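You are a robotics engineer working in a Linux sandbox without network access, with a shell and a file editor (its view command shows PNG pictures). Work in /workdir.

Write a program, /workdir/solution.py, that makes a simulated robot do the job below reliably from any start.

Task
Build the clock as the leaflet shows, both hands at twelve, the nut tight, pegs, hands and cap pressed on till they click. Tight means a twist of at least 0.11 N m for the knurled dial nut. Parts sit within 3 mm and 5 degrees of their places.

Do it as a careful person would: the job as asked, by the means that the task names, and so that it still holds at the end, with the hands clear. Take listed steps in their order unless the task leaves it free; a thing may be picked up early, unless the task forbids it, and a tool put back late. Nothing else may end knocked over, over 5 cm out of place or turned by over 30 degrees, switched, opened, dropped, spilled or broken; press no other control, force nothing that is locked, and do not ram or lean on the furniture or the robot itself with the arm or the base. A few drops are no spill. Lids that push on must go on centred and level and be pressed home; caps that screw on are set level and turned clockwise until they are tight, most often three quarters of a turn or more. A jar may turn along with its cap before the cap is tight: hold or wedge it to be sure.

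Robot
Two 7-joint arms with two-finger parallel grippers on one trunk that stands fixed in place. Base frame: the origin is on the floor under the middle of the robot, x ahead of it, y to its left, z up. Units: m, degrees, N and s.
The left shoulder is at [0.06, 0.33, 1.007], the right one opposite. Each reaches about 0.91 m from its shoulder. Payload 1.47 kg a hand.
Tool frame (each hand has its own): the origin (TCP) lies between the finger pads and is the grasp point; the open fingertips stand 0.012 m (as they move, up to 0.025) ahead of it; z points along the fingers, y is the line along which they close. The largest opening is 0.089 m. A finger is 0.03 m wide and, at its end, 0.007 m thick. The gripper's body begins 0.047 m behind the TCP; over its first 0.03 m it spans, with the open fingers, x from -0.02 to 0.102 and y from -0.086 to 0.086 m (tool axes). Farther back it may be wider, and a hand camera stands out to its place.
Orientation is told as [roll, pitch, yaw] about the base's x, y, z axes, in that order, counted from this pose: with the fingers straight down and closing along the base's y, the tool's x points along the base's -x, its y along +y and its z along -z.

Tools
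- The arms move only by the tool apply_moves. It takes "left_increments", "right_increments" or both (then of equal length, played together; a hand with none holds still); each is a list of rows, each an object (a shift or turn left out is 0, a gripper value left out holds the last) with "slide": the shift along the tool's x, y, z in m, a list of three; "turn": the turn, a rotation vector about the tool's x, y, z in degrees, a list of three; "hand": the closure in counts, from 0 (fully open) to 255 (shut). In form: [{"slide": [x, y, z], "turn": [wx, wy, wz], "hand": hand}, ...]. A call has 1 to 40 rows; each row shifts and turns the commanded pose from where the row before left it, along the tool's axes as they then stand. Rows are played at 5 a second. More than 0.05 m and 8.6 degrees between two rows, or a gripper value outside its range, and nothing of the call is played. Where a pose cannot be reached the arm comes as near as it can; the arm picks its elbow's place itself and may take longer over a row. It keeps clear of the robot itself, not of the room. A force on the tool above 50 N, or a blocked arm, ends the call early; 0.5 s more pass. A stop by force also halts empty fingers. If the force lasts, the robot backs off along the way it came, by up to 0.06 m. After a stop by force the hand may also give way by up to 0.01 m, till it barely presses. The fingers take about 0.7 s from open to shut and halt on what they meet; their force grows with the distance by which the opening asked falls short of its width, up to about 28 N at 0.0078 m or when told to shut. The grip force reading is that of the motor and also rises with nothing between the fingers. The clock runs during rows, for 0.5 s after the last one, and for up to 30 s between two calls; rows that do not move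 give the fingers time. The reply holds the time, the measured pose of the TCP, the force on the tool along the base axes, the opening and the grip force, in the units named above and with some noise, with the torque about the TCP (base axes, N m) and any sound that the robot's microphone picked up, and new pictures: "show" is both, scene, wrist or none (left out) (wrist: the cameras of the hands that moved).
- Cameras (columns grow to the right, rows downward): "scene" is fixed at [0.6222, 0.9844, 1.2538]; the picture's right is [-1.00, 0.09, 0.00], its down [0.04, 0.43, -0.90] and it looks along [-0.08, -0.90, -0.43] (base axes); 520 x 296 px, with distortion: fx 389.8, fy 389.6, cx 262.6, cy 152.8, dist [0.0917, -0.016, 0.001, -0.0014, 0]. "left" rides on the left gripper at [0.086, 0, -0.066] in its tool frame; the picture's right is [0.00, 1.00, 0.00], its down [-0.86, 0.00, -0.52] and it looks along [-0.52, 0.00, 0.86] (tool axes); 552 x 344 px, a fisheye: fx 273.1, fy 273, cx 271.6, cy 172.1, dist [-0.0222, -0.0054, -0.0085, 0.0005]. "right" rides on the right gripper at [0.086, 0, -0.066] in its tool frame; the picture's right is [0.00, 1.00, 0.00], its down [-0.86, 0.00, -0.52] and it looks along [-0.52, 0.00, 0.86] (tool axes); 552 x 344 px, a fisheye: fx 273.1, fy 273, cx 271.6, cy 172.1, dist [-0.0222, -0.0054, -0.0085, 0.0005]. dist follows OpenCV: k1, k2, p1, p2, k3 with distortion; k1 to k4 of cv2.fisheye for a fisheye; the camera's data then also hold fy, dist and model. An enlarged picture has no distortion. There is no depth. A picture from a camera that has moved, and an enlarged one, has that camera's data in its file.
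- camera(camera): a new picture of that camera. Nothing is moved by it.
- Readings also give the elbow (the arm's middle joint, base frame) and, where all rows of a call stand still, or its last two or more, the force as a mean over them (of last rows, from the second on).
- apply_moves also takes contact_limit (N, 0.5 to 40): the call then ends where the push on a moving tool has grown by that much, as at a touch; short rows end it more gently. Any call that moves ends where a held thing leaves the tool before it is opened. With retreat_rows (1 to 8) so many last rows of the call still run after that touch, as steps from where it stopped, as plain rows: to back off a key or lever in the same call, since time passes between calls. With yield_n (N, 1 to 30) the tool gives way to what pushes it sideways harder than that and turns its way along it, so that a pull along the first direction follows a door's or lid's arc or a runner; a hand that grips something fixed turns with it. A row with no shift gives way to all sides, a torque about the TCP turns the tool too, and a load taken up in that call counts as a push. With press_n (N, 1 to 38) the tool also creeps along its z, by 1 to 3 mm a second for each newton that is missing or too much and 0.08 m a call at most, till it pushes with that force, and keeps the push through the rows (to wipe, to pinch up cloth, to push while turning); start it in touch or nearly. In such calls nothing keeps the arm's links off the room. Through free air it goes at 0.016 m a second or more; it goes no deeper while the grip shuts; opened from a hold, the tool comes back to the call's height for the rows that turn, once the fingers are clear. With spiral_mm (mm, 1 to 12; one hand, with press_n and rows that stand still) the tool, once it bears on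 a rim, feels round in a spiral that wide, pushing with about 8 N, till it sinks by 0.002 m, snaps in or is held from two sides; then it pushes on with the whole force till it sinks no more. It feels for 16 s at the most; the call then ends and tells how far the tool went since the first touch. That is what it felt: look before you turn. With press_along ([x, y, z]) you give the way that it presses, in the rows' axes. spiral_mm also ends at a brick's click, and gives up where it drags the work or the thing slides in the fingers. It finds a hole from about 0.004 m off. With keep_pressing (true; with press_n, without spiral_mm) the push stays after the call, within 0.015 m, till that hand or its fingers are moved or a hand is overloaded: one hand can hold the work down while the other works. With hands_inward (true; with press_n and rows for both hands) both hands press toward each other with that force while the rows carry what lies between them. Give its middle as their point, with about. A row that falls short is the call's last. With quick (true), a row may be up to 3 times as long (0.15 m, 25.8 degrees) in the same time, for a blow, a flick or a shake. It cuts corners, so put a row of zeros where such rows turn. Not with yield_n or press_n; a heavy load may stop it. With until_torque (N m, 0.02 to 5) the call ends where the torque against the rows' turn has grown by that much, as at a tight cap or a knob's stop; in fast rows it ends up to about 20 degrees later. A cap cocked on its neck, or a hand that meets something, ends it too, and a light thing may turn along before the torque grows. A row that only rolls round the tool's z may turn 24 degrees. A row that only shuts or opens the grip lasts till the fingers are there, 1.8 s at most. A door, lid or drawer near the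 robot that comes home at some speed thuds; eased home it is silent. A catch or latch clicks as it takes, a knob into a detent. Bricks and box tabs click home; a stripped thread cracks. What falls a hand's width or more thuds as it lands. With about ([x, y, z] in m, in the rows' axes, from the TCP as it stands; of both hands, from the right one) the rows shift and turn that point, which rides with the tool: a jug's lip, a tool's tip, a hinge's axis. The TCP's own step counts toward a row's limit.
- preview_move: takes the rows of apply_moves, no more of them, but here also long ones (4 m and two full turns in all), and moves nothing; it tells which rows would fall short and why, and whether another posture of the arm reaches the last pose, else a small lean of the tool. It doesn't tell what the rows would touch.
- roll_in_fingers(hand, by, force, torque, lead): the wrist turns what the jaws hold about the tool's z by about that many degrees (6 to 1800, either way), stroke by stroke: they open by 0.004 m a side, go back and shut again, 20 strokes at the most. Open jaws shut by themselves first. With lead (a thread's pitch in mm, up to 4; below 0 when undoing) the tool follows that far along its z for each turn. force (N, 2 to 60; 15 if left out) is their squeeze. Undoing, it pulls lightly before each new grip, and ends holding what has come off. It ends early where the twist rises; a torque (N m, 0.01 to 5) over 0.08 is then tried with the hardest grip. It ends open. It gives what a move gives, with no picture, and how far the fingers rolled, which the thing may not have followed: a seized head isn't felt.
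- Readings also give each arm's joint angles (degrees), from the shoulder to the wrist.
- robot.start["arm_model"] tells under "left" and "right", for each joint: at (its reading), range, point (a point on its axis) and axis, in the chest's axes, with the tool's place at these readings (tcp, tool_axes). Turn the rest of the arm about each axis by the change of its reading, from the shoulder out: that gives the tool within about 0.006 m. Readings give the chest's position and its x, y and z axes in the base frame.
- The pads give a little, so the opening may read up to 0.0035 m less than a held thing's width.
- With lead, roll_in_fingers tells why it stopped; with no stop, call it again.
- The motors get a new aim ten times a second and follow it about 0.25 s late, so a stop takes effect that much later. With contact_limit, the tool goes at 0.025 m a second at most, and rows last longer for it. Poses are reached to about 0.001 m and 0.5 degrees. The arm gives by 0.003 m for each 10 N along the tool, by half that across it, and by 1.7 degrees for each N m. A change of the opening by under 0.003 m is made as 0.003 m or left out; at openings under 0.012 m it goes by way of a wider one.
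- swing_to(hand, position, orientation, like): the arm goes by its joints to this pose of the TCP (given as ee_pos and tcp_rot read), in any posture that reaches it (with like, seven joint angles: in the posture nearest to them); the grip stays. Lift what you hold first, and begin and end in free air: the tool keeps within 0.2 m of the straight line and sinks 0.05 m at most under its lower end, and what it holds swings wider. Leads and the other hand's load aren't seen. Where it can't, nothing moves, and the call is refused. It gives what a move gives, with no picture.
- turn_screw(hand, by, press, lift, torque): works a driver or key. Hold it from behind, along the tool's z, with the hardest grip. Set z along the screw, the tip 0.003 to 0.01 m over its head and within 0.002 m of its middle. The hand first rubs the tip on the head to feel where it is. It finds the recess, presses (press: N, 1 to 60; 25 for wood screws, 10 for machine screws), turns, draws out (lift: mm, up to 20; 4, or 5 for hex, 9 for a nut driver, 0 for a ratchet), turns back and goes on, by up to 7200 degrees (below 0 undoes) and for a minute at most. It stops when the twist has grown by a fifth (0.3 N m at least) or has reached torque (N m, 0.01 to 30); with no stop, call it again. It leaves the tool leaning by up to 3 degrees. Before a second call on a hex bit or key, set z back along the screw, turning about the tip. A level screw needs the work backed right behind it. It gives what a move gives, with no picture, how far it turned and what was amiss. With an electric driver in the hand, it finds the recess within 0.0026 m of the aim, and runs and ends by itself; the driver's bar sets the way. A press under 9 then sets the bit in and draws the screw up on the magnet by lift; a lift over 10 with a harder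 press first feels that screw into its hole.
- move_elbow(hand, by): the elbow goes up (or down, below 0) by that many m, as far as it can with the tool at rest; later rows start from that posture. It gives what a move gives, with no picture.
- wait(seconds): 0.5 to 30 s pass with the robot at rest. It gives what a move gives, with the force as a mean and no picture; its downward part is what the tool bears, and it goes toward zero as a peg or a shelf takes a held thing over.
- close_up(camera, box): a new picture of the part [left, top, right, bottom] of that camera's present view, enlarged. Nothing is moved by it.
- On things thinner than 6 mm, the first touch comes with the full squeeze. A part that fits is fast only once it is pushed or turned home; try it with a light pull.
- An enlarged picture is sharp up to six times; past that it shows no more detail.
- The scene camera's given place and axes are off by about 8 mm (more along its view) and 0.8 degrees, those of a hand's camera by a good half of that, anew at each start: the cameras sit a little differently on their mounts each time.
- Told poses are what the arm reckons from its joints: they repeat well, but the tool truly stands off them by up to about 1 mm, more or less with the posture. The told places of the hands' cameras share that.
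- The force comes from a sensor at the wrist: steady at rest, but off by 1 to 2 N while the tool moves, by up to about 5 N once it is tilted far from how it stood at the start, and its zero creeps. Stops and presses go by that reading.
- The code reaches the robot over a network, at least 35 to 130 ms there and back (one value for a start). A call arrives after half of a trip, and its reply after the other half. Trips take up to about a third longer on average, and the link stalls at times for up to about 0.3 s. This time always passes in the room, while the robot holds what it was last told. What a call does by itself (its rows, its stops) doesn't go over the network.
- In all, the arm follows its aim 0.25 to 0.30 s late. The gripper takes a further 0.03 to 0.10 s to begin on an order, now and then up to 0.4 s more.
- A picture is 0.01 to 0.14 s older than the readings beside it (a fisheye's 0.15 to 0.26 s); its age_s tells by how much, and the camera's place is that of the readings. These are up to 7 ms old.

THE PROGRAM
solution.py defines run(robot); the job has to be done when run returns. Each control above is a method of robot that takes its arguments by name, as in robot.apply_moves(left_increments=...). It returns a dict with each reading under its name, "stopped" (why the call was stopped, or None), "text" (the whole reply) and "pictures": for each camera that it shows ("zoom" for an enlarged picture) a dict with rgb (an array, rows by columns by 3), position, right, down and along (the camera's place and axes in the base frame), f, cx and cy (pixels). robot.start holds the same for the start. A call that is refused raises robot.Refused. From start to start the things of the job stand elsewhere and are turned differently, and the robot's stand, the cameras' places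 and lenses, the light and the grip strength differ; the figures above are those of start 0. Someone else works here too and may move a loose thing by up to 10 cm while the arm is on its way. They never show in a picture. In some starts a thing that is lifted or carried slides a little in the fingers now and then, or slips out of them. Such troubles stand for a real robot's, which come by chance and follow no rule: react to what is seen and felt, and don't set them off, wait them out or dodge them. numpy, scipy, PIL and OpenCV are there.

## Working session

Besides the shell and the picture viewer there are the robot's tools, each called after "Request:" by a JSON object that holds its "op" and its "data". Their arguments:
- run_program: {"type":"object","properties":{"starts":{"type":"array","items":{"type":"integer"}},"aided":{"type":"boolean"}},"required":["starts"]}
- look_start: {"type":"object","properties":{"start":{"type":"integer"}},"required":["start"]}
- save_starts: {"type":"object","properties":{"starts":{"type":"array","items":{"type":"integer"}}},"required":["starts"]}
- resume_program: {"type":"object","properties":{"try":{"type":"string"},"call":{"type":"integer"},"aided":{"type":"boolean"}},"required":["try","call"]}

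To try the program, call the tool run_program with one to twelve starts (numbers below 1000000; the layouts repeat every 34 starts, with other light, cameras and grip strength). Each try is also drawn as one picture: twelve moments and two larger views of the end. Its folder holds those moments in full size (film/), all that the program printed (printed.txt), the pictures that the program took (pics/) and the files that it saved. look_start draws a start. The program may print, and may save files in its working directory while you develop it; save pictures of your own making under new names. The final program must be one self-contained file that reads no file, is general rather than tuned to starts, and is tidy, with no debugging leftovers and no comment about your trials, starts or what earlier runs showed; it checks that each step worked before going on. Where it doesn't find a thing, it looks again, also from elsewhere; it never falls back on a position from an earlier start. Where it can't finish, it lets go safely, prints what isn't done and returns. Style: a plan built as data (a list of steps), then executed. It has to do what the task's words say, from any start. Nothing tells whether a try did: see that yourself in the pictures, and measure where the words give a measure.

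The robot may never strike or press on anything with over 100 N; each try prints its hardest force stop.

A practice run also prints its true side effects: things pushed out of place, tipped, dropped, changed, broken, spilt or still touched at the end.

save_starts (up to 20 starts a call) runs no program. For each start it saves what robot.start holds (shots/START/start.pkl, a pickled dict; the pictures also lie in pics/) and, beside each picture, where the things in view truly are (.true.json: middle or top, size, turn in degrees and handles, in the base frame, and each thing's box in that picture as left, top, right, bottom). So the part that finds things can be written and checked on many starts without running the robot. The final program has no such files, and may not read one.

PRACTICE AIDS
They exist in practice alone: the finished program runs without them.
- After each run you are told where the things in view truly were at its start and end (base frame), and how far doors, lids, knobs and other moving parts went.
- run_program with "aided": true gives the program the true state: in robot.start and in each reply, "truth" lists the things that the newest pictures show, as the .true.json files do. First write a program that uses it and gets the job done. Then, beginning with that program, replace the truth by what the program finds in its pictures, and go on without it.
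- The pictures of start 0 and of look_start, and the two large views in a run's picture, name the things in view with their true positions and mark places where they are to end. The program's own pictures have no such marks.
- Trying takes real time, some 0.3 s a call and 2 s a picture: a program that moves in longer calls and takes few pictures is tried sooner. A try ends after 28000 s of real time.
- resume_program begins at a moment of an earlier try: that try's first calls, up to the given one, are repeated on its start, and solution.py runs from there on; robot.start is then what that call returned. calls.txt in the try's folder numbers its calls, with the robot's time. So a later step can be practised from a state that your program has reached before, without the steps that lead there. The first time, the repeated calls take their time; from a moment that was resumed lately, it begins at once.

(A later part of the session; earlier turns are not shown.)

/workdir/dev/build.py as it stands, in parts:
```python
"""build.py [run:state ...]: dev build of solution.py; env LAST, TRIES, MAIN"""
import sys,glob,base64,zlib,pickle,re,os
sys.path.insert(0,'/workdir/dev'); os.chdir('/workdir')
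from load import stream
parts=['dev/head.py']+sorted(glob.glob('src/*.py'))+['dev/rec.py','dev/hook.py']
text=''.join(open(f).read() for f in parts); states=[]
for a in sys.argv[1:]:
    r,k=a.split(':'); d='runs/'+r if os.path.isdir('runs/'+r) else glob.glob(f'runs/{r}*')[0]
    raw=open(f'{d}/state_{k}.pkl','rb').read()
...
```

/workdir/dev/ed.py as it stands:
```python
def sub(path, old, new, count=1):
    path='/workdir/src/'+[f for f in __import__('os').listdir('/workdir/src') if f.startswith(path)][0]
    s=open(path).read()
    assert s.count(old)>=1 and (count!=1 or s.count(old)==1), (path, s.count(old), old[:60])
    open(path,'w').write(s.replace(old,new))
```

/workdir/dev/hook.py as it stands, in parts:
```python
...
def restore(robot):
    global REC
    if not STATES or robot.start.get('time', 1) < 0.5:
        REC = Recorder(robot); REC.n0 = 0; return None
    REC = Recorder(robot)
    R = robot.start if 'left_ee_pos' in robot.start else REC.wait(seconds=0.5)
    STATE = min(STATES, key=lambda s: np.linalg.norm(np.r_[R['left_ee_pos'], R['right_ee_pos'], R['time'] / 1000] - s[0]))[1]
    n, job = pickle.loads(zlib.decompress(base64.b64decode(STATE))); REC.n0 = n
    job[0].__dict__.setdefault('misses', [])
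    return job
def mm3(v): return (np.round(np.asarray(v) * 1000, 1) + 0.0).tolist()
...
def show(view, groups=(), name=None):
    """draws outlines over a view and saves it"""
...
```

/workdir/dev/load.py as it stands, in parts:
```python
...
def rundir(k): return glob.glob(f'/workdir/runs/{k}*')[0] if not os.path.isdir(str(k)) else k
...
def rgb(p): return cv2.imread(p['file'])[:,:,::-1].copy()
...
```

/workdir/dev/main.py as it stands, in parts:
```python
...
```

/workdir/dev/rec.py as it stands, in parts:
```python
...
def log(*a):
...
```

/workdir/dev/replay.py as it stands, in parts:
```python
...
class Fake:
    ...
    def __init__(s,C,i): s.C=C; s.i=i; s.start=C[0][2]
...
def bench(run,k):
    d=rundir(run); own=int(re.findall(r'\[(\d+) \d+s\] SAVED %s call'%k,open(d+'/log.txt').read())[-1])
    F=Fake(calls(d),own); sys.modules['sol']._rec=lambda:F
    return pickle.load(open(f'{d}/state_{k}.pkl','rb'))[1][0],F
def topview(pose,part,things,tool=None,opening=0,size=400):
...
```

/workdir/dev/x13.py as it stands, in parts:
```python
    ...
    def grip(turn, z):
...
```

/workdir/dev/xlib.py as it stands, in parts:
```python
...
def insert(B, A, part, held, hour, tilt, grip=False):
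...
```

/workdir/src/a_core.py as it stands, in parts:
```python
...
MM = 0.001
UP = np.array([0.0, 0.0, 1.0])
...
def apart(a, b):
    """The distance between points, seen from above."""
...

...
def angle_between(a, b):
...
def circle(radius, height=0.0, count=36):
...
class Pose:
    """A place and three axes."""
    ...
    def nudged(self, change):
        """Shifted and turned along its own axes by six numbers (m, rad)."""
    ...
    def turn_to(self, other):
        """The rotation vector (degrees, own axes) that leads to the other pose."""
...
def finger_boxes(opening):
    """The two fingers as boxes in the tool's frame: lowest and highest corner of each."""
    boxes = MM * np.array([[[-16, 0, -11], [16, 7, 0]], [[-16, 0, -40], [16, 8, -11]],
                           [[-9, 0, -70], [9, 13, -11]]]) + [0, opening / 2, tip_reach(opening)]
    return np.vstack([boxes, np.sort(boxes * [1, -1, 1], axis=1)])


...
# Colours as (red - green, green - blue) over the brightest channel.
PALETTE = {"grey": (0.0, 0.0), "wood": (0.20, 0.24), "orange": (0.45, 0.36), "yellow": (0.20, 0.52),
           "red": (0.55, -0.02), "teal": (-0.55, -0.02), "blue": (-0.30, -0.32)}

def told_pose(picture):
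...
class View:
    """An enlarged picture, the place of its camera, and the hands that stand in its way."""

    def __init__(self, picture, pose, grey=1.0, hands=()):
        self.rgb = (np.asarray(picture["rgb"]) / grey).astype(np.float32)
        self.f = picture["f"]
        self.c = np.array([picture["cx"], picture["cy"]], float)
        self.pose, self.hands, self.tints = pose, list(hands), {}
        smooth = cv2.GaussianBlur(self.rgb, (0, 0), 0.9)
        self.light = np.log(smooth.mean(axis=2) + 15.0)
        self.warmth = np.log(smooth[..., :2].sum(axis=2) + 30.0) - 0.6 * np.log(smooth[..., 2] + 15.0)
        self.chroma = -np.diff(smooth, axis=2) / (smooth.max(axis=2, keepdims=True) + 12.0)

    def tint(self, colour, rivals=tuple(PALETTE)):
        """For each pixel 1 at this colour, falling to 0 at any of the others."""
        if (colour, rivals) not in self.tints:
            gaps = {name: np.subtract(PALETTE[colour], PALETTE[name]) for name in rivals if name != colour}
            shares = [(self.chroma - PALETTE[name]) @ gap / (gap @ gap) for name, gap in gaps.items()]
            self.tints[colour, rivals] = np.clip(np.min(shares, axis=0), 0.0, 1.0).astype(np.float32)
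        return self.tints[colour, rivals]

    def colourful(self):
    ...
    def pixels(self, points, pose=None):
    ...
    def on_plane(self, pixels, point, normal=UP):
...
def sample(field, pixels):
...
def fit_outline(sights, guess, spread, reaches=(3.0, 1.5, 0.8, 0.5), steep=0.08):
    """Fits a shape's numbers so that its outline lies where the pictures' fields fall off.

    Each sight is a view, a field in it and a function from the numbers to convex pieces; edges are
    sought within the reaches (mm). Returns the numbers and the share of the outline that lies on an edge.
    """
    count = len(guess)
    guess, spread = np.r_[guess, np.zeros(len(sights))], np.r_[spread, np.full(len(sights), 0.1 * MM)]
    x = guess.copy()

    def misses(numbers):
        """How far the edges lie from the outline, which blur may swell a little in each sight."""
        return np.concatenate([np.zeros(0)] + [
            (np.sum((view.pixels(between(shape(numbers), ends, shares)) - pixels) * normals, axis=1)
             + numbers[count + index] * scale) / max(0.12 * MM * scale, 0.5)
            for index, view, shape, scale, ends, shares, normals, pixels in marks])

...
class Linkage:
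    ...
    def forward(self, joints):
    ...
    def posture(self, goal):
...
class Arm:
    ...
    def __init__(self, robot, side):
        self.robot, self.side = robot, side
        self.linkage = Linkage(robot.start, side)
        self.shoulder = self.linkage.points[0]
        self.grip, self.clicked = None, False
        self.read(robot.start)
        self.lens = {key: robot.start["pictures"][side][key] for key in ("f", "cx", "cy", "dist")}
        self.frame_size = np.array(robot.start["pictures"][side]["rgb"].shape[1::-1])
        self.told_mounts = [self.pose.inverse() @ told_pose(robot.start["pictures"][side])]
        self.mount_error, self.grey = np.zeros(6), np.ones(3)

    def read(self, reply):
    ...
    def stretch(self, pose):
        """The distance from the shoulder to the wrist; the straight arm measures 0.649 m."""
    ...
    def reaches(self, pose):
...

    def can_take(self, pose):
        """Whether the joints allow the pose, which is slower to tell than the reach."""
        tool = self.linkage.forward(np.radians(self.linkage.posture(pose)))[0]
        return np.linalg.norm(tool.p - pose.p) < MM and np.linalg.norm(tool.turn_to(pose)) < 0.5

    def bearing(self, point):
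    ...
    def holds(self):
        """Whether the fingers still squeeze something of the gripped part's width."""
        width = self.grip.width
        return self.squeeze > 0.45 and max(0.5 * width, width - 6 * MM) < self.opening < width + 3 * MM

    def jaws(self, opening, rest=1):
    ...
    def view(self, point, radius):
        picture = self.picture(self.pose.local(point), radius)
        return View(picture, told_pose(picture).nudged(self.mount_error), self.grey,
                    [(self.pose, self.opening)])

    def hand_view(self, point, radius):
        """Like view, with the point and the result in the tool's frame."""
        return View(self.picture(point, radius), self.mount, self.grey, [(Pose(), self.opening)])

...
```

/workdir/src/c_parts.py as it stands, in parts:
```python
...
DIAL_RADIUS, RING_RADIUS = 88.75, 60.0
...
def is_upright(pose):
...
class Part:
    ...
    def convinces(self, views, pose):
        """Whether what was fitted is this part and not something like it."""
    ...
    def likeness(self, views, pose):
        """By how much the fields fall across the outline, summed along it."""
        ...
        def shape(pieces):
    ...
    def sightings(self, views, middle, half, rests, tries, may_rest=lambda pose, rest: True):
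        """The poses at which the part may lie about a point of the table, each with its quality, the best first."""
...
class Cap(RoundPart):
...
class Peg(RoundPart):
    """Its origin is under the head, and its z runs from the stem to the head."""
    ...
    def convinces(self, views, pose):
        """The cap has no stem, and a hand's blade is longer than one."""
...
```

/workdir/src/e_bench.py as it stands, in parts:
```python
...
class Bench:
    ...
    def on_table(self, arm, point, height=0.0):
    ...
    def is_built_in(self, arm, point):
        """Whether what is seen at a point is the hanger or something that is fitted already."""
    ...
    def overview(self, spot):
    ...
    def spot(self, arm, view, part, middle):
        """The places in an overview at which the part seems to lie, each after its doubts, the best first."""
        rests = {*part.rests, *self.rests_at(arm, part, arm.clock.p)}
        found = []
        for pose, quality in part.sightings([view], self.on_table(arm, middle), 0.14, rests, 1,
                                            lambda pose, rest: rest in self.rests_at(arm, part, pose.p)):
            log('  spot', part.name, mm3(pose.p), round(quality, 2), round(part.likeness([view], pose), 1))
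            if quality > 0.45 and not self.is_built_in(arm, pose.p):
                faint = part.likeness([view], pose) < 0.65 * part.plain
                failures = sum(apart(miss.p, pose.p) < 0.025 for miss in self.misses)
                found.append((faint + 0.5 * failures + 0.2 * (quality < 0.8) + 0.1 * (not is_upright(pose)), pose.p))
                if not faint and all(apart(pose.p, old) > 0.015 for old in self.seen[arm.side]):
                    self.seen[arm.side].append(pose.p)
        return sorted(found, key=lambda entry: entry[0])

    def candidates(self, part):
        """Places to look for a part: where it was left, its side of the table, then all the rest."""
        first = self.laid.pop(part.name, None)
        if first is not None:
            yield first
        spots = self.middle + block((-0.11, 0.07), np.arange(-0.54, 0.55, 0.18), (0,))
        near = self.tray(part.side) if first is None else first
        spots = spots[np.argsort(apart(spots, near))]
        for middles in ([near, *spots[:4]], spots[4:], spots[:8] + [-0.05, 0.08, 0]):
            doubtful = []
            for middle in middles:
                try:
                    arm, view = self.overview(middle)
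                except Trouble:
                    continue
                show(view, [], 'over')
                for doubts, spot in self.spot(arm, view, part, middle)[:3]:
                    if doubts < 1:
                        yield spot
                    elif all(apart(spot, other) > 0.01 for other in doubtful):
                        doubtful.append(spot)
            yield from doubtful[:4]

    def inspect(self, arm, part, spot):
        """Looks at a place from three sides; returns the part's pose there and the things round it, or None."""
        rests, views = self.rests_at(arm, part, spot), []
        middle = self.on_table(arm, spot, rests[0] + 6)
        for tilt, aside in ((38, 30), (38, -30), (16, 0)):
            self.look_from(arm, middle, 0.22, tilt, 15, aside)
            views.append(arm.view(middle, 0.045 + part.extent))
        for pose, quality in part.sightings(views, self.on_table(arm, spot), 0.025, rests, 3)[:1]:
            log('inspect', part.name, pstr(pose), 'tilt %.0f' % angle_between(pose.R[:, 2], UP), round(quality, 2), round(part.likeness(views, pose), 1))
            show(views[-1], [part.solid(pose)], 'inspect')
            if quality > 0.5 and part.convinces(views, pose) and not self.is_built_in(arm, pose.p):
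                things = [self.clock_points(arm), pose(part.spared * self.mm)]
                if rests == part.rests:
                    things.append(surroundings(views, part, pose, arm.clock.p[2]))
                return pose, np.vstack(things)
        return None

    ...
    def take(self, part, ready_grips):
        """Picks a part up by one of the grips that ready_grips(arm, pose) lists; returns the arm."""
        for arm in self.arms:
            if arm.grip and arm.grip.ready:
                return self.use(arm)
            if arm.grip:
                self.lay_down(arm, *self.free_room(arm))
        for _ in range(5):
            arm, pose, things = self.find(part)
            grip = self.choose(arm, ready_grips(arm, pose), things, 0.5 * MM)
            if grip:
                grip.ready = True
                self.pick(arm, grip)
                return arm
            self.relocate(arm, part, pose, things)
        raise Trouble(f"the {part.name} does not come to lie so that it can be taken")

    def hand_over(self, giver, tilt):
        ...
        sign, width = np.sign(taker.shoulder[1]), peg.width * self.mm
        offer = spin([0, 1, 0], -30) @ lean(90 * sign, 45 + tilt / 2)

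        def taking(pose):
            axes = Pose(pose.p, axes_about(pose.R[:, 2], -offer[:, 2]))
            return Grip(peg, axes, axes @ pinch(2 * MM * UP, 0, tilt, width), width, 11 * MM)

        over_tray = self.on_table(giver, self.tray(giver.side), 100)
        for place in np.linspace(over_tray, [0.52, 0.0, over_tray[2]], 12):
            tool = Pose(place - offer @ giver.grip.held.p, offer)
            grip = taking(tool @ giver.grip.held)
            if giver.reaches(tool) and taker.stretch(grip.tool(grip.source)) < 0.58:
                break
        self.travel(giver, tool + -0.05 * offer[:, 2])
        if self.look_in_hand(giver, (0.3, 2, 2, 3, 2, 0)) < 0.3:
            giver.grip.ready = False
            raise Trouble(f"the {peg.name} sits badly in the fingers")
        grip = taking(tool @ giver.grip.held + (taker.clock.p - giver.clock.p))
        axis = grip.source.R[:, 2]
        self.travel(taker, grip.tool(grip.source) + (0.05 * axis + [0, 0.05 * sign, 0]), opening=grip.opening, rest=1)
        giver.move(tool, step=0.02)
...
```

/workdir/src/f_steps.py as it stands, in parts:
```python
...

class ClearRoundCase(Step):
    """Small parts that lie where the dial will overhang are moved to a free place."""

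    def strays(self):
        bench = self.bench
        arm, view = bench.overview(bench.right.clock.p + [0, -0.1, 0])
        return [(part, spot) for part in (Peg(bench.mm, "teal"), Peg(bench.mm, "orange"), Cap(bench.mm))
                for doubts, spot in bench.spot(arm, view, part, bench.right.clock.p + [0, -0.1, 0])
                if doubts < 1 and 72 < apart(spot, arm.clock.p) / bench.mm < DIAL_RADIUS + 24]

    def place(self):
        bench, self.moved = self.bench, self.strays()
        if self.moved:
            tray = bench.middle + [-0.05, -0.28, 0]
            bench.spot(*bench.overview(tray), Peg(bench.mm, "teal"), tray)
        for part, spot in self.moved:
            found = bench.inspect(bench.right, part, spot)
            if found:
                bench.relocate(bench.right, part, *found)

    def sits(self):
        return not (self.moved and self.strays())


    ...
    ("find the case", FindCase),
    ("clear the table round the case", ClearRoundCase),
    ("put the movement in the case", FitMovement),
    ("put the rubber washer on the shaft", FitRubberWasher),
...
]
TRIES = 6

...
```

View /workdir/v/a.png

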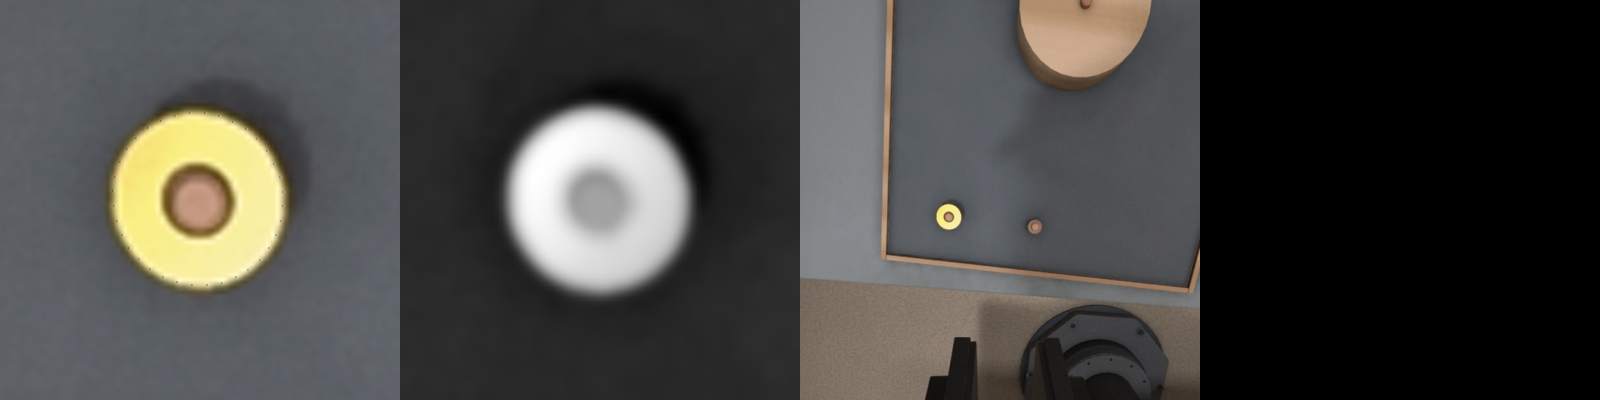

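```bash
cd /workdir && cp -r src /tmp/src_042 && python - <<'E'
import sys; sys.path.insert(0,'dev')
from ed import sub
sub('a','''PALETTE = {"grey": (0.0, 0.0), "wood": (0.20, 0.24), "orange": (0.45, 0.36), "yellow": (0.20, 0.52),
           "red": (0.55, -0.02), "teal": (-0.55, -0.02), "blue": (-0.30, -0.32)}''',
'''PALETTE = {"grey": (0.0, 0.0), "wood": (0.19, 0.21), "orange": (0.41, 0.28), "yellow": (0.21, 0.48),
           "red": (0.54, 0.0), "teal": (-0.52, -0.02), "blue": (-0.23, -0.34)}''')
sub('a','''    def __init__(self, picture, pose, grey=1.0, hands=()):''','''    def __init__(self, picture, pose, grey=1.0, hands=(), shades=PALETTE):''')
sub('a','''        self.pose, self.hands, self.tints = pose, list(hands), {}
''','''        self.pose, self.hands, self.shades, self.tints = pose, list(hands), shades, {}
''')
sub('a','''        if (colour, rivals) not in self.tints:
            gaps = {name: np.subtract(PALETTE[colour], PALETTE[name]) for name in rivals if name != colour}
            shares = [(self.chroma - PALETTE[name]) @ gap / (gap @ gap) for name, gap in gaps.items()]
            self.tints[colour, rivals] = np.clip(np.min(shares, axis=0), 0.0, 1.0).astype(np.float32)
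        return self.tints[colour, rivals]
''','''        shade = self.shades[colour]
        if (shade, rivals) not in self.tints:
            gaps = {name: np.subtract(shade, PALETTE[name]) for name in rivals if name != colour}
            shares = [(self.chroma - PALETTE[name]) @ gap / (gap @ gap) for name, gap in gaps.items()]
            self.tints[shade, rivals] = np.clip(np.min(shares, axis=0), 0.0, 1.0).astype(np.float32)
        return self.tints[shade, rivals]

    def shade_at(self, points):
        return [np.median(sample(self.chroma[..., channel], self.pixels(points))) for channel in (0, 1)]
''')
sub('a','''    guess, spread = np.r_[guess, np.zeros(len(sights))], np.r_[spread, np.full(len(sights), 0.1 * MM)]
''','''    blurs = [0.0015 * np.linalg.norm(shape(guess)[0][0] - view.pose.p) for view, _, shape in sights]
    guess, spread = np.r_[guess, np.zeros(len(sights))], np.r_[spread, blurs]
''')
sub('a','''        self.mount_error, self.grey = np.zeros(6), np.ones(3)
''','''        self.mount_error, self.grey, self.shades = np.zeros(6), np.ones(3), dict(PALETTE)
''')
sub('a','''                    [(self.pose, self.opening)])
''','''                    [(self.pose, self.opening)], self.shades)
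''')
sub('a','''self.mount, self.grey, [(Pose(), self.opening)])''','''self.mount, self.grey, [(Pose(), self.opening)], self.shades)''')
sub('a','''    def can_take(self, pose):
        """Whether the joints allow the pose, which is slower to tell than the reach."""
        tool = self.linkage.forward(np.radians(self.linkage.posture(pose)))[0]
        return np.linalg.norm(tool.p - pose.p) < MM and np.linalg.norm(tool.turn_to(pose)) < 0.5
''','''    def can_take(self, pose, bend=0.0):
        """Whether the joints allow the pose with the elbow bent so much; slower to tell than the reach."""
        joints = self.linkage.posture(pose)
        tool = self.linkage.forward(np.radians(joints))[0]
        return np.linalg.norm(tool.p - pose.p) < MM and np.linalg.norm(tool.turn_to(pose)) < 0.5 and joints[3] > bend
''')
sub('a','''        """Whether the fingers still squeeze something of the gripped part's width."""
        width = self.grip.width
        return self.squeeze > 0.45 and max(0.5 * width, width - 6 * MM) < self.opening < width + 3 * MM
''','''        """Whether the fingers still squeeze something of the gripped part's width; rubber is too soft to feel."""
        width, felt = self.grip.width, self.squeeze > 3 or self.grip.part.soft
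        return felt and max(0.5 * width, width - 6 * MM) < self.opening < width + 3 * MM
''')
sub('a','''[[-9, 0, -70], [9, 13, -11]]])''','''[[-9, 0, -70], [9, 13, -10.5]]])''')
sub('e','''            if giver.reaches(tool) and taker.stretch(grip.tool(grip.source)) < 0.58:
''','''            if giver.reaches(tool) and taker.can_take(grip.tool(grip.source), bend=58):
''')
sub('e','''        for place in np.linspace(over_tray, [0.52, 0.0, over_tray[2]], 12):
''','''        for place in np.linspace([0.6, *over_tray[1:]], [0.56, 0.0, over_tray[2]], 12):
''')
sub('e','''things, 0.5 * MM)
            if grip:''','''things, 0.9 * MM)
            if grip:''')
sub('e','''        """The places in an overview at which the part seems to lie, each after its doubts, the best first."""
''','''        """The poses in an overview at which the part seems to lie, each after its doubts, the best first."""
''')
sub('e','''            if quality > 0.45 and not self.is_built_in(arm, pose.p):
                faint = part.likeness([view], pose) < 0.65 * part.plain
''','''            plainness = part.likeness([view], pose) / part.plain
            if (quality > 0.45 or plainness > 0.8) and not self.is_built_in(arm, pose.p):
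                faint = plainness < 0.65 or quality < 0.45
''')
sub('e','''0.1 * (not is_upright(pose)), pose.p))''','''0.1 * (not is_upright(pose)), pose))''')
sub('e','''                for doubts, spot in self.spot(arm, view, part, middle)[:3]:
                    if doubts < 1:
                        yield spot
                    elif all(apart(spot, other) > 0.01 for other in doubtful):
                        doubtful.append(spot)
            yield from doubtful[:4]
''','''                for doubts, pose in self.spot(arm, view, part, middle)[:3]:
                    if doubts < 1:
                        yield pose.p
                    elif all(apart(pose.p, other) > 0.01 for other in doubtful):
                        doubtful.append(pose.p)
            yield from doubtful[:5]
''')
sub('e','''            if quality > 0.5 and part.convinces(views, pose) and not self.is_built_in(arm, pose.p):
''','''            afloat = part.height < 2 and np.abs((pose.p[2] - arm.clock.p[2]) / self.mm - rests).min() > 2.5
            if quality > 0.5 and part.convinces(views, pose) and not (afloat or self.is_built_in(arm, pose.p)):
''')
sub('f','''        return [(part, spot) for part in (Peg(bench.mm, "teal"), Peg(bench.mm, "orange"), Cap(bench.mm))
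                for doubts, spot in bench.spot(arm, view, part, bench.right.clock.p + [0, -0.1, 0])
                if doubts < 1 and 72 < apart(spot, arm.clock.p) / bench.mm < DIAL_RADIUS + 24]
''','''        return [(part, pose.p) for part in (Peg(bench.mm, "teal"), Peg(bench.mm, "orange"), Cap(bench.mm))
                for doubts, pose in bench.spot(arm, view, part, bench.right.clock.p + [0, -0.1, 0])
                if doubts < 1 and 72 < apart(pose.p, arm.clock.p) / bench.mm < DIAL_RADIUS + 24]
''')
sub('f','''        if self.moved:
            tray = bench.middle + [-0.05, -0.28, 0]
            bench.spot(*bench.overview(tray), Peg(bench.mm, "teal"), tray)
''','')
sub('f','''class ClearRoundCase(Step):''','''class SurveyPegs(Step):
    """A look over the pegs tells where their tray is, and the shades of their paints in this light."""

    def place(self):
        bench, self.shades = self.bench, {"orange": [], "teal": []}
        for shift in [(-0.06, -0.28), (-0.06, -0.36), (-0.06, -0.18), (0.03, -0.3)]:
            spot = bench.middle + [*shift, 0]
            arm, view = bench.overview(spot)
            show(view, [], 'over')
            for colour, shades in self.shades.items():
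                peg = Peg(bench.mm, colour)
                poses = sorted((pose for _, pose in bench.spot(arm, view, peg, spot)),
                               key=lambda pose: -peg.likeness([view], pose))
                shades += [view.shade_at(pose(circle(3, peg.height / 2) * bench.mm)) for pose in poses[:3]]
            if self.sits():
                for arm in bench.arms:
                    arm.shades.update({colour: tuple(np.median(shades, axis=0))
                                       for colour, shades in self.shades.items()})
                log('shades', {colour: np.round(shades, 2).tolist() for colour, shades in self.shades.items()})
                return

    def sits(self):
        return min(len(shades) for shades in self.shades.values()) >= 5


class ClearRoundCase(Step):''')
sub('f','''    ("clear the table round the case", ClearRoundCase),
''','''    ("look over the pegs", SurveyPegs),
    ("clear the table round the case", ClearRoundCase),
''')
sub('f','TRIES = 6','TRIES = 8')
E
sed -i "s/    job\[0\].__dict__.setdefault('misses', \[\])/    for a in job[0].arms: a.__dict__.setdefault('shades', dict(PALETTE))/" dev/hook.py
python - <<'E'
s=open('/workdir/dev/replay.py').read()
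s=s.replace("    return pickle.load(open(f'{d}/state_{k}.pkl','rb'))[1][0],F","""    B=pickle.load(open(f'{d}/state_{k}.pkl','rb'))[1][0]
    for a in B.arms: a.__dict__.setdefault('shades',dict(PALETTE))
    return B,F
def view_at(B,C,i):
    \"\"\"the view of the close_up that is call i\"\"\"
    name,kw,r=C[i]; arm=getattr(B,kw['camera']); p=r['pictures']['zoom']; p=dict(p,rgb=rgb(p))
    arm.read([c[2] for c in C[:i+1] if 'left_ee_pos' in c[2]][-1])
    return arm,View(p,told_pose(p).nudged(arm.mount_error),arm.grey,[(arm.pose,arm.opening)],arm.shades)""")
open('/workdir/dev/replay.py','w').write(s)
E
cat > dev/q2.py <<'E'
"""orange shade learning and inspect triples offline"""
from replay import *
run,k,lo,hi=sys.argv[1],int(sys.argv[2]),int(sys.argv[3]),int(sys.argv[4]); colour=sys.argv[5] if len(sys.argv)>5 else 'orange'
B,F=bench(run,k); C=F.C; d=rundir(run); peg=Peg(B.mm,colour)
overs=[int(os.path.basename(f)[1:5]) for f in sorted(glob.glob(d+'/d*_over.jpg'))]
sh=[]
for i in [i for i in overs if i>=lo and C[i][1]['camera']=='right'][:2]:
    arm,v=view_at(B,C,i); m=v.on_plane(v.c,arm.clock.p)
    poses=sorted((p for _,p in B.spot(arm,v,peg,m)),key=lambda p:-peg.likeness([v],p))
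    sh+=[v.shade_at(p(circle(3,peg.height/2)*B.mm)) for p in poses[:3]]
print(np.round(sh,2).tolist())
for a in B.arms: a.shades[colour]=tuple(np.median(sh,axis=0))
print([(round(dd,1),mm3(p.p),round(peg.likeness([v],p))) for dd,p in B.spot(arm,v,peg,m)])
Z=[i for i in range(lo,min(hi,len(C))) if C[i][0]=='close_up' and C[i][1]['camera']=='right']
bx=lambda i:(C[i][1]['box'][0]+C[i][1]['box'][2])/2-275
for a,b,c in zip(Z,Z[1:],Z[2:]):
    if abs(bx(a))>100 and abs(bx(b))>100 and abs(bx(c))<30:
        views=[view_at(B,C,i)[1] for i in (a,b,c)]; m=views[-1].on_plane(views[-1].c,B.right.clock.p+0.012*UP)
        S=peg.sightings(views,B.on_table(B.right,m),0.025,peg.rests,3)[:1]
        print(c,[(mm3(p.p),round(angle_between(p.R[:,2],UP)),round(q,2),round(peg.likeness(views,p),1),bool(peg.convinces(views,p))) for p,q in S] or mm3(m))
E
cd dev && python q2.py 042_start12 5 208 470; python q2.py 041_start3 18 250 800; python q2.py 041_start3 18 250 800 teal
```

```text
[[0.38999998569488525, 0.23999999463558197], [0.33000001311302185, 0.1599999964237213], [0.3799999952316284, 0.23000000417232513], [0.3799999952316284, 0.2199999988079071], [0.3799999952316284, 0.20000000298023224]]
[(np.float64(0.0), [652.6, -354.8, 752.6], 30), (np.float64(0.0), [548.4, -260.4, 752.6], 26), (np.float64(0.0), [653.2, -212.2, 746.7], 23), (np.float64(0.3), [656.2, -365.9, 738.7], 27)]
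222 [593.5, -352.8, 744.6]
233 [517.4, -299.8, 744.6]
261 [([545.9, -265.6, 745.5], 90, np.float64(0.22), np.float32(7.2), False)]
355 [559.6, -253.2, 744.6]
368 [489.3, -269.3, 744.6]
379 [594.9, -356.4, 744.6]
393 [601.2, -224.1, 744.6]
407 [591.0, -358.0, 744.6]
421 [600.8, -349.3, 744.6]
435 [731.8, -334.8, 744.6]
446 [586.4, -222.5, 744.6]
457 [592.3, -354.1, 744.6]
[[0.3400000035762787, 0.4300000071525574], [0.33000001311302185, 0.4000000059604645], [0.33000001311302185, 0.36000001430511475], [0.25, 0.2800000011920929]]
[(np.float64(0.1), [570.9, -313.9, 762.7], 30), (np.float64(0.3), [604.4, -351.4, 762.7], 18)]
270 [488.7, -394.0, 762.8]
281 [554.4, -271.4, 762.8]
292 [608.8, -274.8, 762.8]
306 [595.4, -401.5, 762.8]
320 [600.4, -276.4, 762.8]
337 [([697.5, -434.1, 761.0], 89, np.float64(0.93), np.float32(39.5), True)]
574 [([686.7, -274.2, 761.4], 90, np.float64(0.98), np.float32(35.9), True)]
618 [666.5, -336.5, 762.8]
688 [547.0, -358.2, 762.8]
699 [509.1, -319.8, 762.8]
710 [629.3, -283.5, 762.8]
764 [628.5, -284.4, 762.8]
778 [545.8, -360.0, 762.8]
789 [508.6, -319.6, 762.8]
[[-0.46000000834465027, -0.1599999964237213], [-0.4099999964237213, -0.15000000596046448], [-0.41999998688697815, -0.15000000596046448], [-0.3499999940395355, -0.14000000059604645], [-0.44999998807907104, -0.1599999964237213], [-0.4000000059604645, -0.14000000059604645]]
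[(np.float64(0.0), [657.6, -361.7, 765.0], 26), (np.float64(0.1), [558.6, -414.8, 756.9], 32), (np.float64(0.1), [626.8, -393.4, 762.7], 32), (np.float64(0.1), [549.6, -349.2, 766.3], 23), (np.float64(0.1), [609.0, -302.1, 760.4], 23), (np.float64(1.3), [667.6, -310.1, 762.7], 22)]
270 [488.7, -394.0, 762.8]
281 [554.4, -271.4, 762.8]
292 [([639.3, -254.5, 761.3], 90, np.float64(0.37), np.float32(16.7), True)]
306 [([626.7, -393.5, 761.6], 90, np.float64(0.9), np.float32(36.6), True)]
320 [600.4, -276.4, 762.8]
337 [685.5, -450.8, 762.8]
574 [([639.2, -264.8, 761.7], 90, np.float64(0.74), np.float32(13.6), False)]
618 [([656.4, -363.2, 770.5], 0, np.float64(1.0), np.float32(23.7), True)]
688 [([551.9, -353.8, 770.0], 1, np.float64(0.93), np.float32(27.6), True)]
699 [509.1, -319.8, 762.8]
710 [([638.7, -259.0, 760.7], 90, np.float64(0.98), np.float32(36.9), True)]
764 [([638.7, -259.1, 761.6], 90, np.float64(0.96), np.float32(37.0), True)]
778 [([552.0, -353.9, 769.7], 0, np.float64(0.81), np.float32(27.3), True)]
789 [508.6, -319.6, 762.8]
```

```bash
cd /workdir/dev && sed -i 's/v.on_plane(v.c,/v.on_plane(np.array(v.rgb.shape[1::-1])\/2,/; s/on_plane(views\[-1\].c,/on_plane(np.array(views[-1].rgb.shape[1::-1])\/2,/; s/print(np.round(sh,2).tolist())/print(np.array(sh).T)/; s/round(q,2),round(peg.likeness(views,p),1)/"%.2f %.0f"%(q,peg.likeness(views,p))/; s/round(dd,1)/"%.1f"%dd/' q2.py && python q2.py 042_start12 5 208 470; python q2.py 042_start9 5 200 900
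```

```text
[[0.39 0.39 0.38 0.38 0.38 0.33]
 [0.24 0.24 0.24 0.22 0.2  0.15]]
[('0.0', [653.3, -357.0, 746.7], 29), ('0.0', [652.4, -212.9, 752.6], 23), ('0.0', [546.9, -260.7, 746.7], 25)]
222 [([652.1, -355.9, 751.9], 2, '0.98 26', True)]
233 [([576.3, -295.1, 743.6], 90, '0.93 39', True)]
261 [([617.5, -244.8, 743.9], 90, '0.88 37', True)]
355 [625.6, -243.7, 744.6]
368 [([548.0, -260.5, 751.1], 1, '0.87 25', True)]
379 [([652.2, -355.5, 751.6], 2, '0.98 26', True)]
393 [([651.9, -213.5, 751.6], 2, '0.99 24', True)]
407 [([652.2, -355.7, 751.9], 2, '0.99 26', True)]
421 [([652.2, -355.8, 751.8], 1, '0.98 25', True)]
435 [799.8, -333.7, 744.6]
446 [([652.2, -213.4, 752.2], 1, '1.00 26', True)]
457 [([652.3, -355.7, 751.8], 1, '0.95 26', True)]
[[0.37 0.33 0.37 0.35 0.37 0.37]
 [0.3  0.24 0.3  0.26 0.31 0.31]]
[('0.0', [659.5, -334.6, 745.9], 33), ('0.0', [604.1, -282.8, 751.9], 24), ('0.1', [649.3, -129.7, 737.5], 37), ('0.3', [666.1, -343.4, 737.5], 28)]
257 [([560.2, -259.6, 742.5], 90, '0.93 42', True)]
289 [([569.1, -215.6, 742.4], 90, '0.92 36', True)]
388 [577.6, -213.6, 743.3]
401 [([657.4, -333.1, 750.5], 1, '0.92 25', True)]
449 [666.5, -333.0, 743.3]
465 [([604.1, -283.1, 750.6], 1, '0.95 24', True)]
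479 [([603.8, -283.1, 750.6], 1, '0.99 24', True)]
493 [([603.9, -283.3, 750.7], 1, '0.78 24', True)]
504 [([649.7, -130.0, 737.1], 90, '0.96 38', True)]
532 [([689.5, -273.6, 742.6], 91, '0.89 41', True)]
601 [698.4, -272.7, 743.3]
614 [([603.8, -283.3, 750.9], 0, '0.99 24', True)]
628 [([603.9, -283.1, 750.7], 1, '0.97 24', True)]
642 [([603.7, -282.9, 750.8], 2, '0.98 24', True)]
653 [([604.1, -283.2, 750.7], 1, '0.91 24', True)]
667 [([603.9, -283.1, 750.5], 1, '0.76 24', True)]
681 [([603.7, -282.8, 750.4], 2, '0.99 24', True)]
729 [([603.9, -283.1, 750.6], 1, '0.99 24', True)]
746 [([603.8, -282.9, 750.9], 2, '0.93 23', True)]
791 [([603.9, -283.4, 750.8], 1, '0.97 24', True)]
805 [([603.8, -283.3, 750.7], 1, '0.98 24', True)]
819 [([603.8, -283.2, 750.6], 0, '0.96 24', True)]
830 [([603.7, -283.2, 750.7], 2, '0.81 25', True)]
844 [([603.8, -283.2, 750.9], 1, '0.99 24', True)]
858 [([604.0, -283.2, 750.8], 1, '0.98 24', True)]
```

```bash
cd /workdir && for s in 7 9; do echo "--- $s"; grep "=====\|press\|fingertips\|TROUBLE\|relocate\|twists" runs/042_start$s/log.txt | sed 's/press a.* peg in//; s/cpu.*//' | awk '{ if ($3=="=====") printf "\n%s:", $4; else if ($3=="press") printf " P(%s %s %s %s)", $(NF-5),$(NF-4),$(NF-1),$NF; else {$1="";$2=""; printf "%s;", $0}}' | cut -c1-260; echo; grep -c feel runs/042_start$s/log.txt; done; grep "sits" runs/042_start7/log.txt | cut -d' ' -f4- | tr '\n' ';'; echo; grep "in hand" runs/042_start[79]/log.txt | cut -d' ' -f5- | tr -d ' ' | tr '\n' ' ' | cut -c1-1800
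```

```text
--- 7

0:
1:  relocate gap 2.0;
2:
3:
4:
5: P(26:7.7 24:11.8 -11.8] True)
6: P(17:6.2 16:10 -10.0] True)
7: P(24:6.8 26:7.3 -7.3] False)  fingertips tilt 10 height 2.8; P(25:1.9 25:6 -6.0] True)
8:  relocate gap -0.6; P(22:7.4 18:11.7 -11.7] True)
9: P(22:5.7 19:10.7 -10.7] True)
10: P(23:6.3 21:11.4 -11.4] True)
11: P(17:5.9 15:9.7 -9.7] True)
12: P(22:5.6 18:10.2 -10.2] True)
13: P(24:7.2 20:12.2 -12.2] True)
14:  relocate gap 2.1; P(24:5.8 21:10 -10.0] True)
15:  relocate gap 2.4; P(19:6.8 16:10.9 -10.9] True)
16: P(16:5.5 14:9.2 -9.2] True)
17:
18:  twists [ 0.06 0.04 -0. 0.04 0.08];  twists [0.09 0.08 0.07 0.02 0.03];  twists [ 0.14 0.14 0.12 0.14 0.14 0.11 0.09 0.06 -0.04];  twists [0.18 0.17 0.19 0.21 0.23];
19: P(6:0.3 9:0.7 -0.7] True)
20: P(5:1.1 8:1.9 -1.9] True)
21: P(14:1 16:2.3 -2.3] True)

24
--- 9

0:
1:
2:  TROUBLE the movement has moved;
3:
4:
5:  relocate gap 2.8; P(25:7.3 23:12.4 -12.4] False)  fingertips tilt 13 height 2.6; P(23:1.4 22:4.5 -4.5] True)
6: P(13:5.1 12:8.2 -8.2] True)
7:  relocate gap 3.7; P(20:7 18:11.3 -11.3] True)
8:  TROUBLE no orange peg is found;  TROUBLE no orange peg is found; P(24:7.9 22:11.5 -11.5] True)
9: P(24:8.2 23:12.4 -12.4] True)
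10:  relocate gap -0.5; P(19:5.8 17:9.8 -9.8] True)
11: P(13:5.9 11:9.1 -9.1] True)
12:  relocate gap 0.5; P(21:7 19:11.1 -11.1] True)
13:  relocate gap 1.9; P(13:5.8 12:9.8 -9.8] True)
14:  relocate gap 2.1;  relocate gap 2.6; P(23:6.4 26:6.8 -6.8] False)  fingertips tilt 10 height 0.5; P(13:0.1 15:1.4 -1.4] True)
15: P(16:5.7 14:10.2 -10.2] True)
16: P(19:6.7 17:11.2 -11.2] True)
17:  TROUBLE the brass washer does not go into place;  TROUBLE the brass washer does not go into place;  TROUBLE the brass washer does not go into place;  TROUBLE the brass washer does not go into place;

92
([0.3, 0.1, 0.9], [-0.0, -0.0, -0.2]) 0.64 57.7;([0.0, 0.2, 2.0], [-0.0, -0.0, -0.3]) 1.0 23.8;([0.0, 0.0, 0.2], [-0.1, -0.1, -0.0]);([0.6, 0.0, -1.5], [0.0, -0.0, 0.4]) 0.66 19.0;([-0.7, -0.6, -0.3], [-0.0, -0.0, -0.2]) 0.79 16.0;([-0.6, -0.3, 0.6], [-0.0, 0.0, -0.2]) 0.72 15.3;([-0.3, -0.2, -0.8], [-0.0, 0.0, -0.0]) 0.82 15.1;([-0.8, 0.3, -0.4], [-0.0, -0.0, -0.0]) 0.79 14.2;([0.4, -0.5, -2.6], [-0.0, -0.0, -1.4]) 0.68 27.4;([0.3, -0.8, -2.0], [-0.0, -0.0, -0.9]) 0.68 27.1;([-0.5, -0.8, -2.3], [-0.0, 0.0, -0.5]) 0.68 25.8;([-0.8, -0.6, -1.9], [-0.0, 0.0, 1.7]) 0.66 26.3;([-1.1, 0.5, -1.4], [0.0, 0.0, 0.5]) 0.67 24.3;([-0.8, 0.8, -2.3], [0.0, 0.0, 0.9]) 0.72 25.6;([0.2, 0.8, -2.0], [0.0, -0.0, -1.3]) 0.68 27.3;([0.6, 0.3, -2.2], [0.0, -0.0, -0.8]) 0.67 27.7;([0.4, 0.8, 4.3], [-0.0, -0.0, 0.2]) 1.0 21.2;([0.1, 0.3, 4.5], [-0.0, -0.0, 0.1]) 1.0 15.1;([0.0, -0.4, -0.9], [-0.0, -0.0, 1.6]) 0.99 60.7;([-0.2, -0.6, -0.1], [-0.0, -0.0, -0.5]) 1.0 71.7;([-0.2, -0.6, 0.9], [0.0, -0.0, 0.0]) 1.0 17.6;
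[0.1,0.1,-0.1][0.1-0.20.4]0.68 [0.0,0.1,0.0][0.31.-0.]1.0 [-0.1,0.0,0.0][-0.0.0.]0.75 [0.0,0.0,0.1][0.1-0.20.]0.81 [-0.4,0.1,-0.2][0.-0.20.]0.69 [0.5,0.1,0.0][-0.11.-0.]1.0 [0.2,0.0,0.1][-0.0.1-0.]0.69 [0.1,-0.1,0.1][0.0.2-0.]0.93 [0.0,0.0,0.0][0.0.40.]0.92 [0.1,0.0,0.1][0.20.70.]0.99 [-0.2,0.0,-0.1][0.0.10.]0.73 [-0.3,0.1,0.0][-0.11.3-0.]1.0 [-0.5,-0.1,-0.2][0.10.70.]0.54 [-0.2,0.1,0.0][-0.21.9-0.]1.0 [0.0,0.0,0.0][0.0.2-0.]0.51 [0.6,0.1,0.0][-0.11.1-0.]1.0 [-0.2,0.0,-0.1][-0.1-0.10.]0.96 [-0.2,0.0,0.0][0.21.50.]1.0 [-0.3,0.0,-0.2][-0.-0.0.]0.94 [0.3,0.0,0.0][-0.0.70.]1.0 [-0.2,0.1,0.0][0.10.60.]0.76 [0.1,0.0,0.1][-0.0.4-0.6]0.95 [-0.1,-0.1,0.0][-0.0.60.3]0.85 [-1.0,-0.1,-0.5][-0.16.70.6]0.71 [0.2,-0.2,0.0][0.-0.3-0.2]0.73 [0.1,0.0,0.0][0.30.2-0.]0.89 [-0.6,0.0,-0.2][-0.0.80.]0.61 [0.0,0.2,0.1][0.-0.60.]0.71 [0.5,0.0,0.0][0.61.8-0.]0.95 [-0.1,0.0,0.0][0.0.20.]0.57 [0.2,0.1,0.2][0.3-0.3-0.]0.66 [0.9,0.1,0.5][0.1-0.6-0.]0.95 [0.4,0.0,0.0][-0.1.2-0.]0.97 [0.0,-0.3,0.1][-0.20.7-0.]0.86 [0.0,0.1,0.0][-0.2-0.10.]0.95 [0.0,0.1,0.0][-0.21.4-0.]1.0 [0.0,0.0,0.0][0.0.2-0.]0.49 [0.3,0.1,0.0][-0.20.2-0.]0.97 [0.0,-0.1,0.0][-0.-0.1-0.]0.53 [0.0,0.1,0.0][-0.40.9-0.]0.99 [0.0,0.1,0.0][-0.1-0.1-0.]1.0 [0.2,0.0,0.0][0.20.9-0.]0.97 [-0.1,0.0,0.0][-0.0.1-0.]0.94 [0.2,0.1,0.0][-0.31.3-0.]0.98 [0.3,-0.4,0.2][-0.10.4-0.]0.82 [-0.1,0.1,0.1][-0.-1.1-0.7]0.91 [-0.3,0.1,0.0][-0.-1.90.9]0.88 [0.1,0.1,0.3][-0.-2.10.4]0.9 [0.1,0.1,0.3][-0.-1.6-1.1]0.85 
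```

```bash
cd /workdir && python - <<'E'
import sys; sys.path.insert(0,'dev')
from ed import sub
sub('f','''        self.bench.pegs[self.hour] = self.part.colour
''','''        self.bench.pegs[self.hour] = self.part.colour
        self.bench.laid.pop(self.part.name, None)
''')
E
TRIES=5 python dev/build.py
```

```text
(no output)
```

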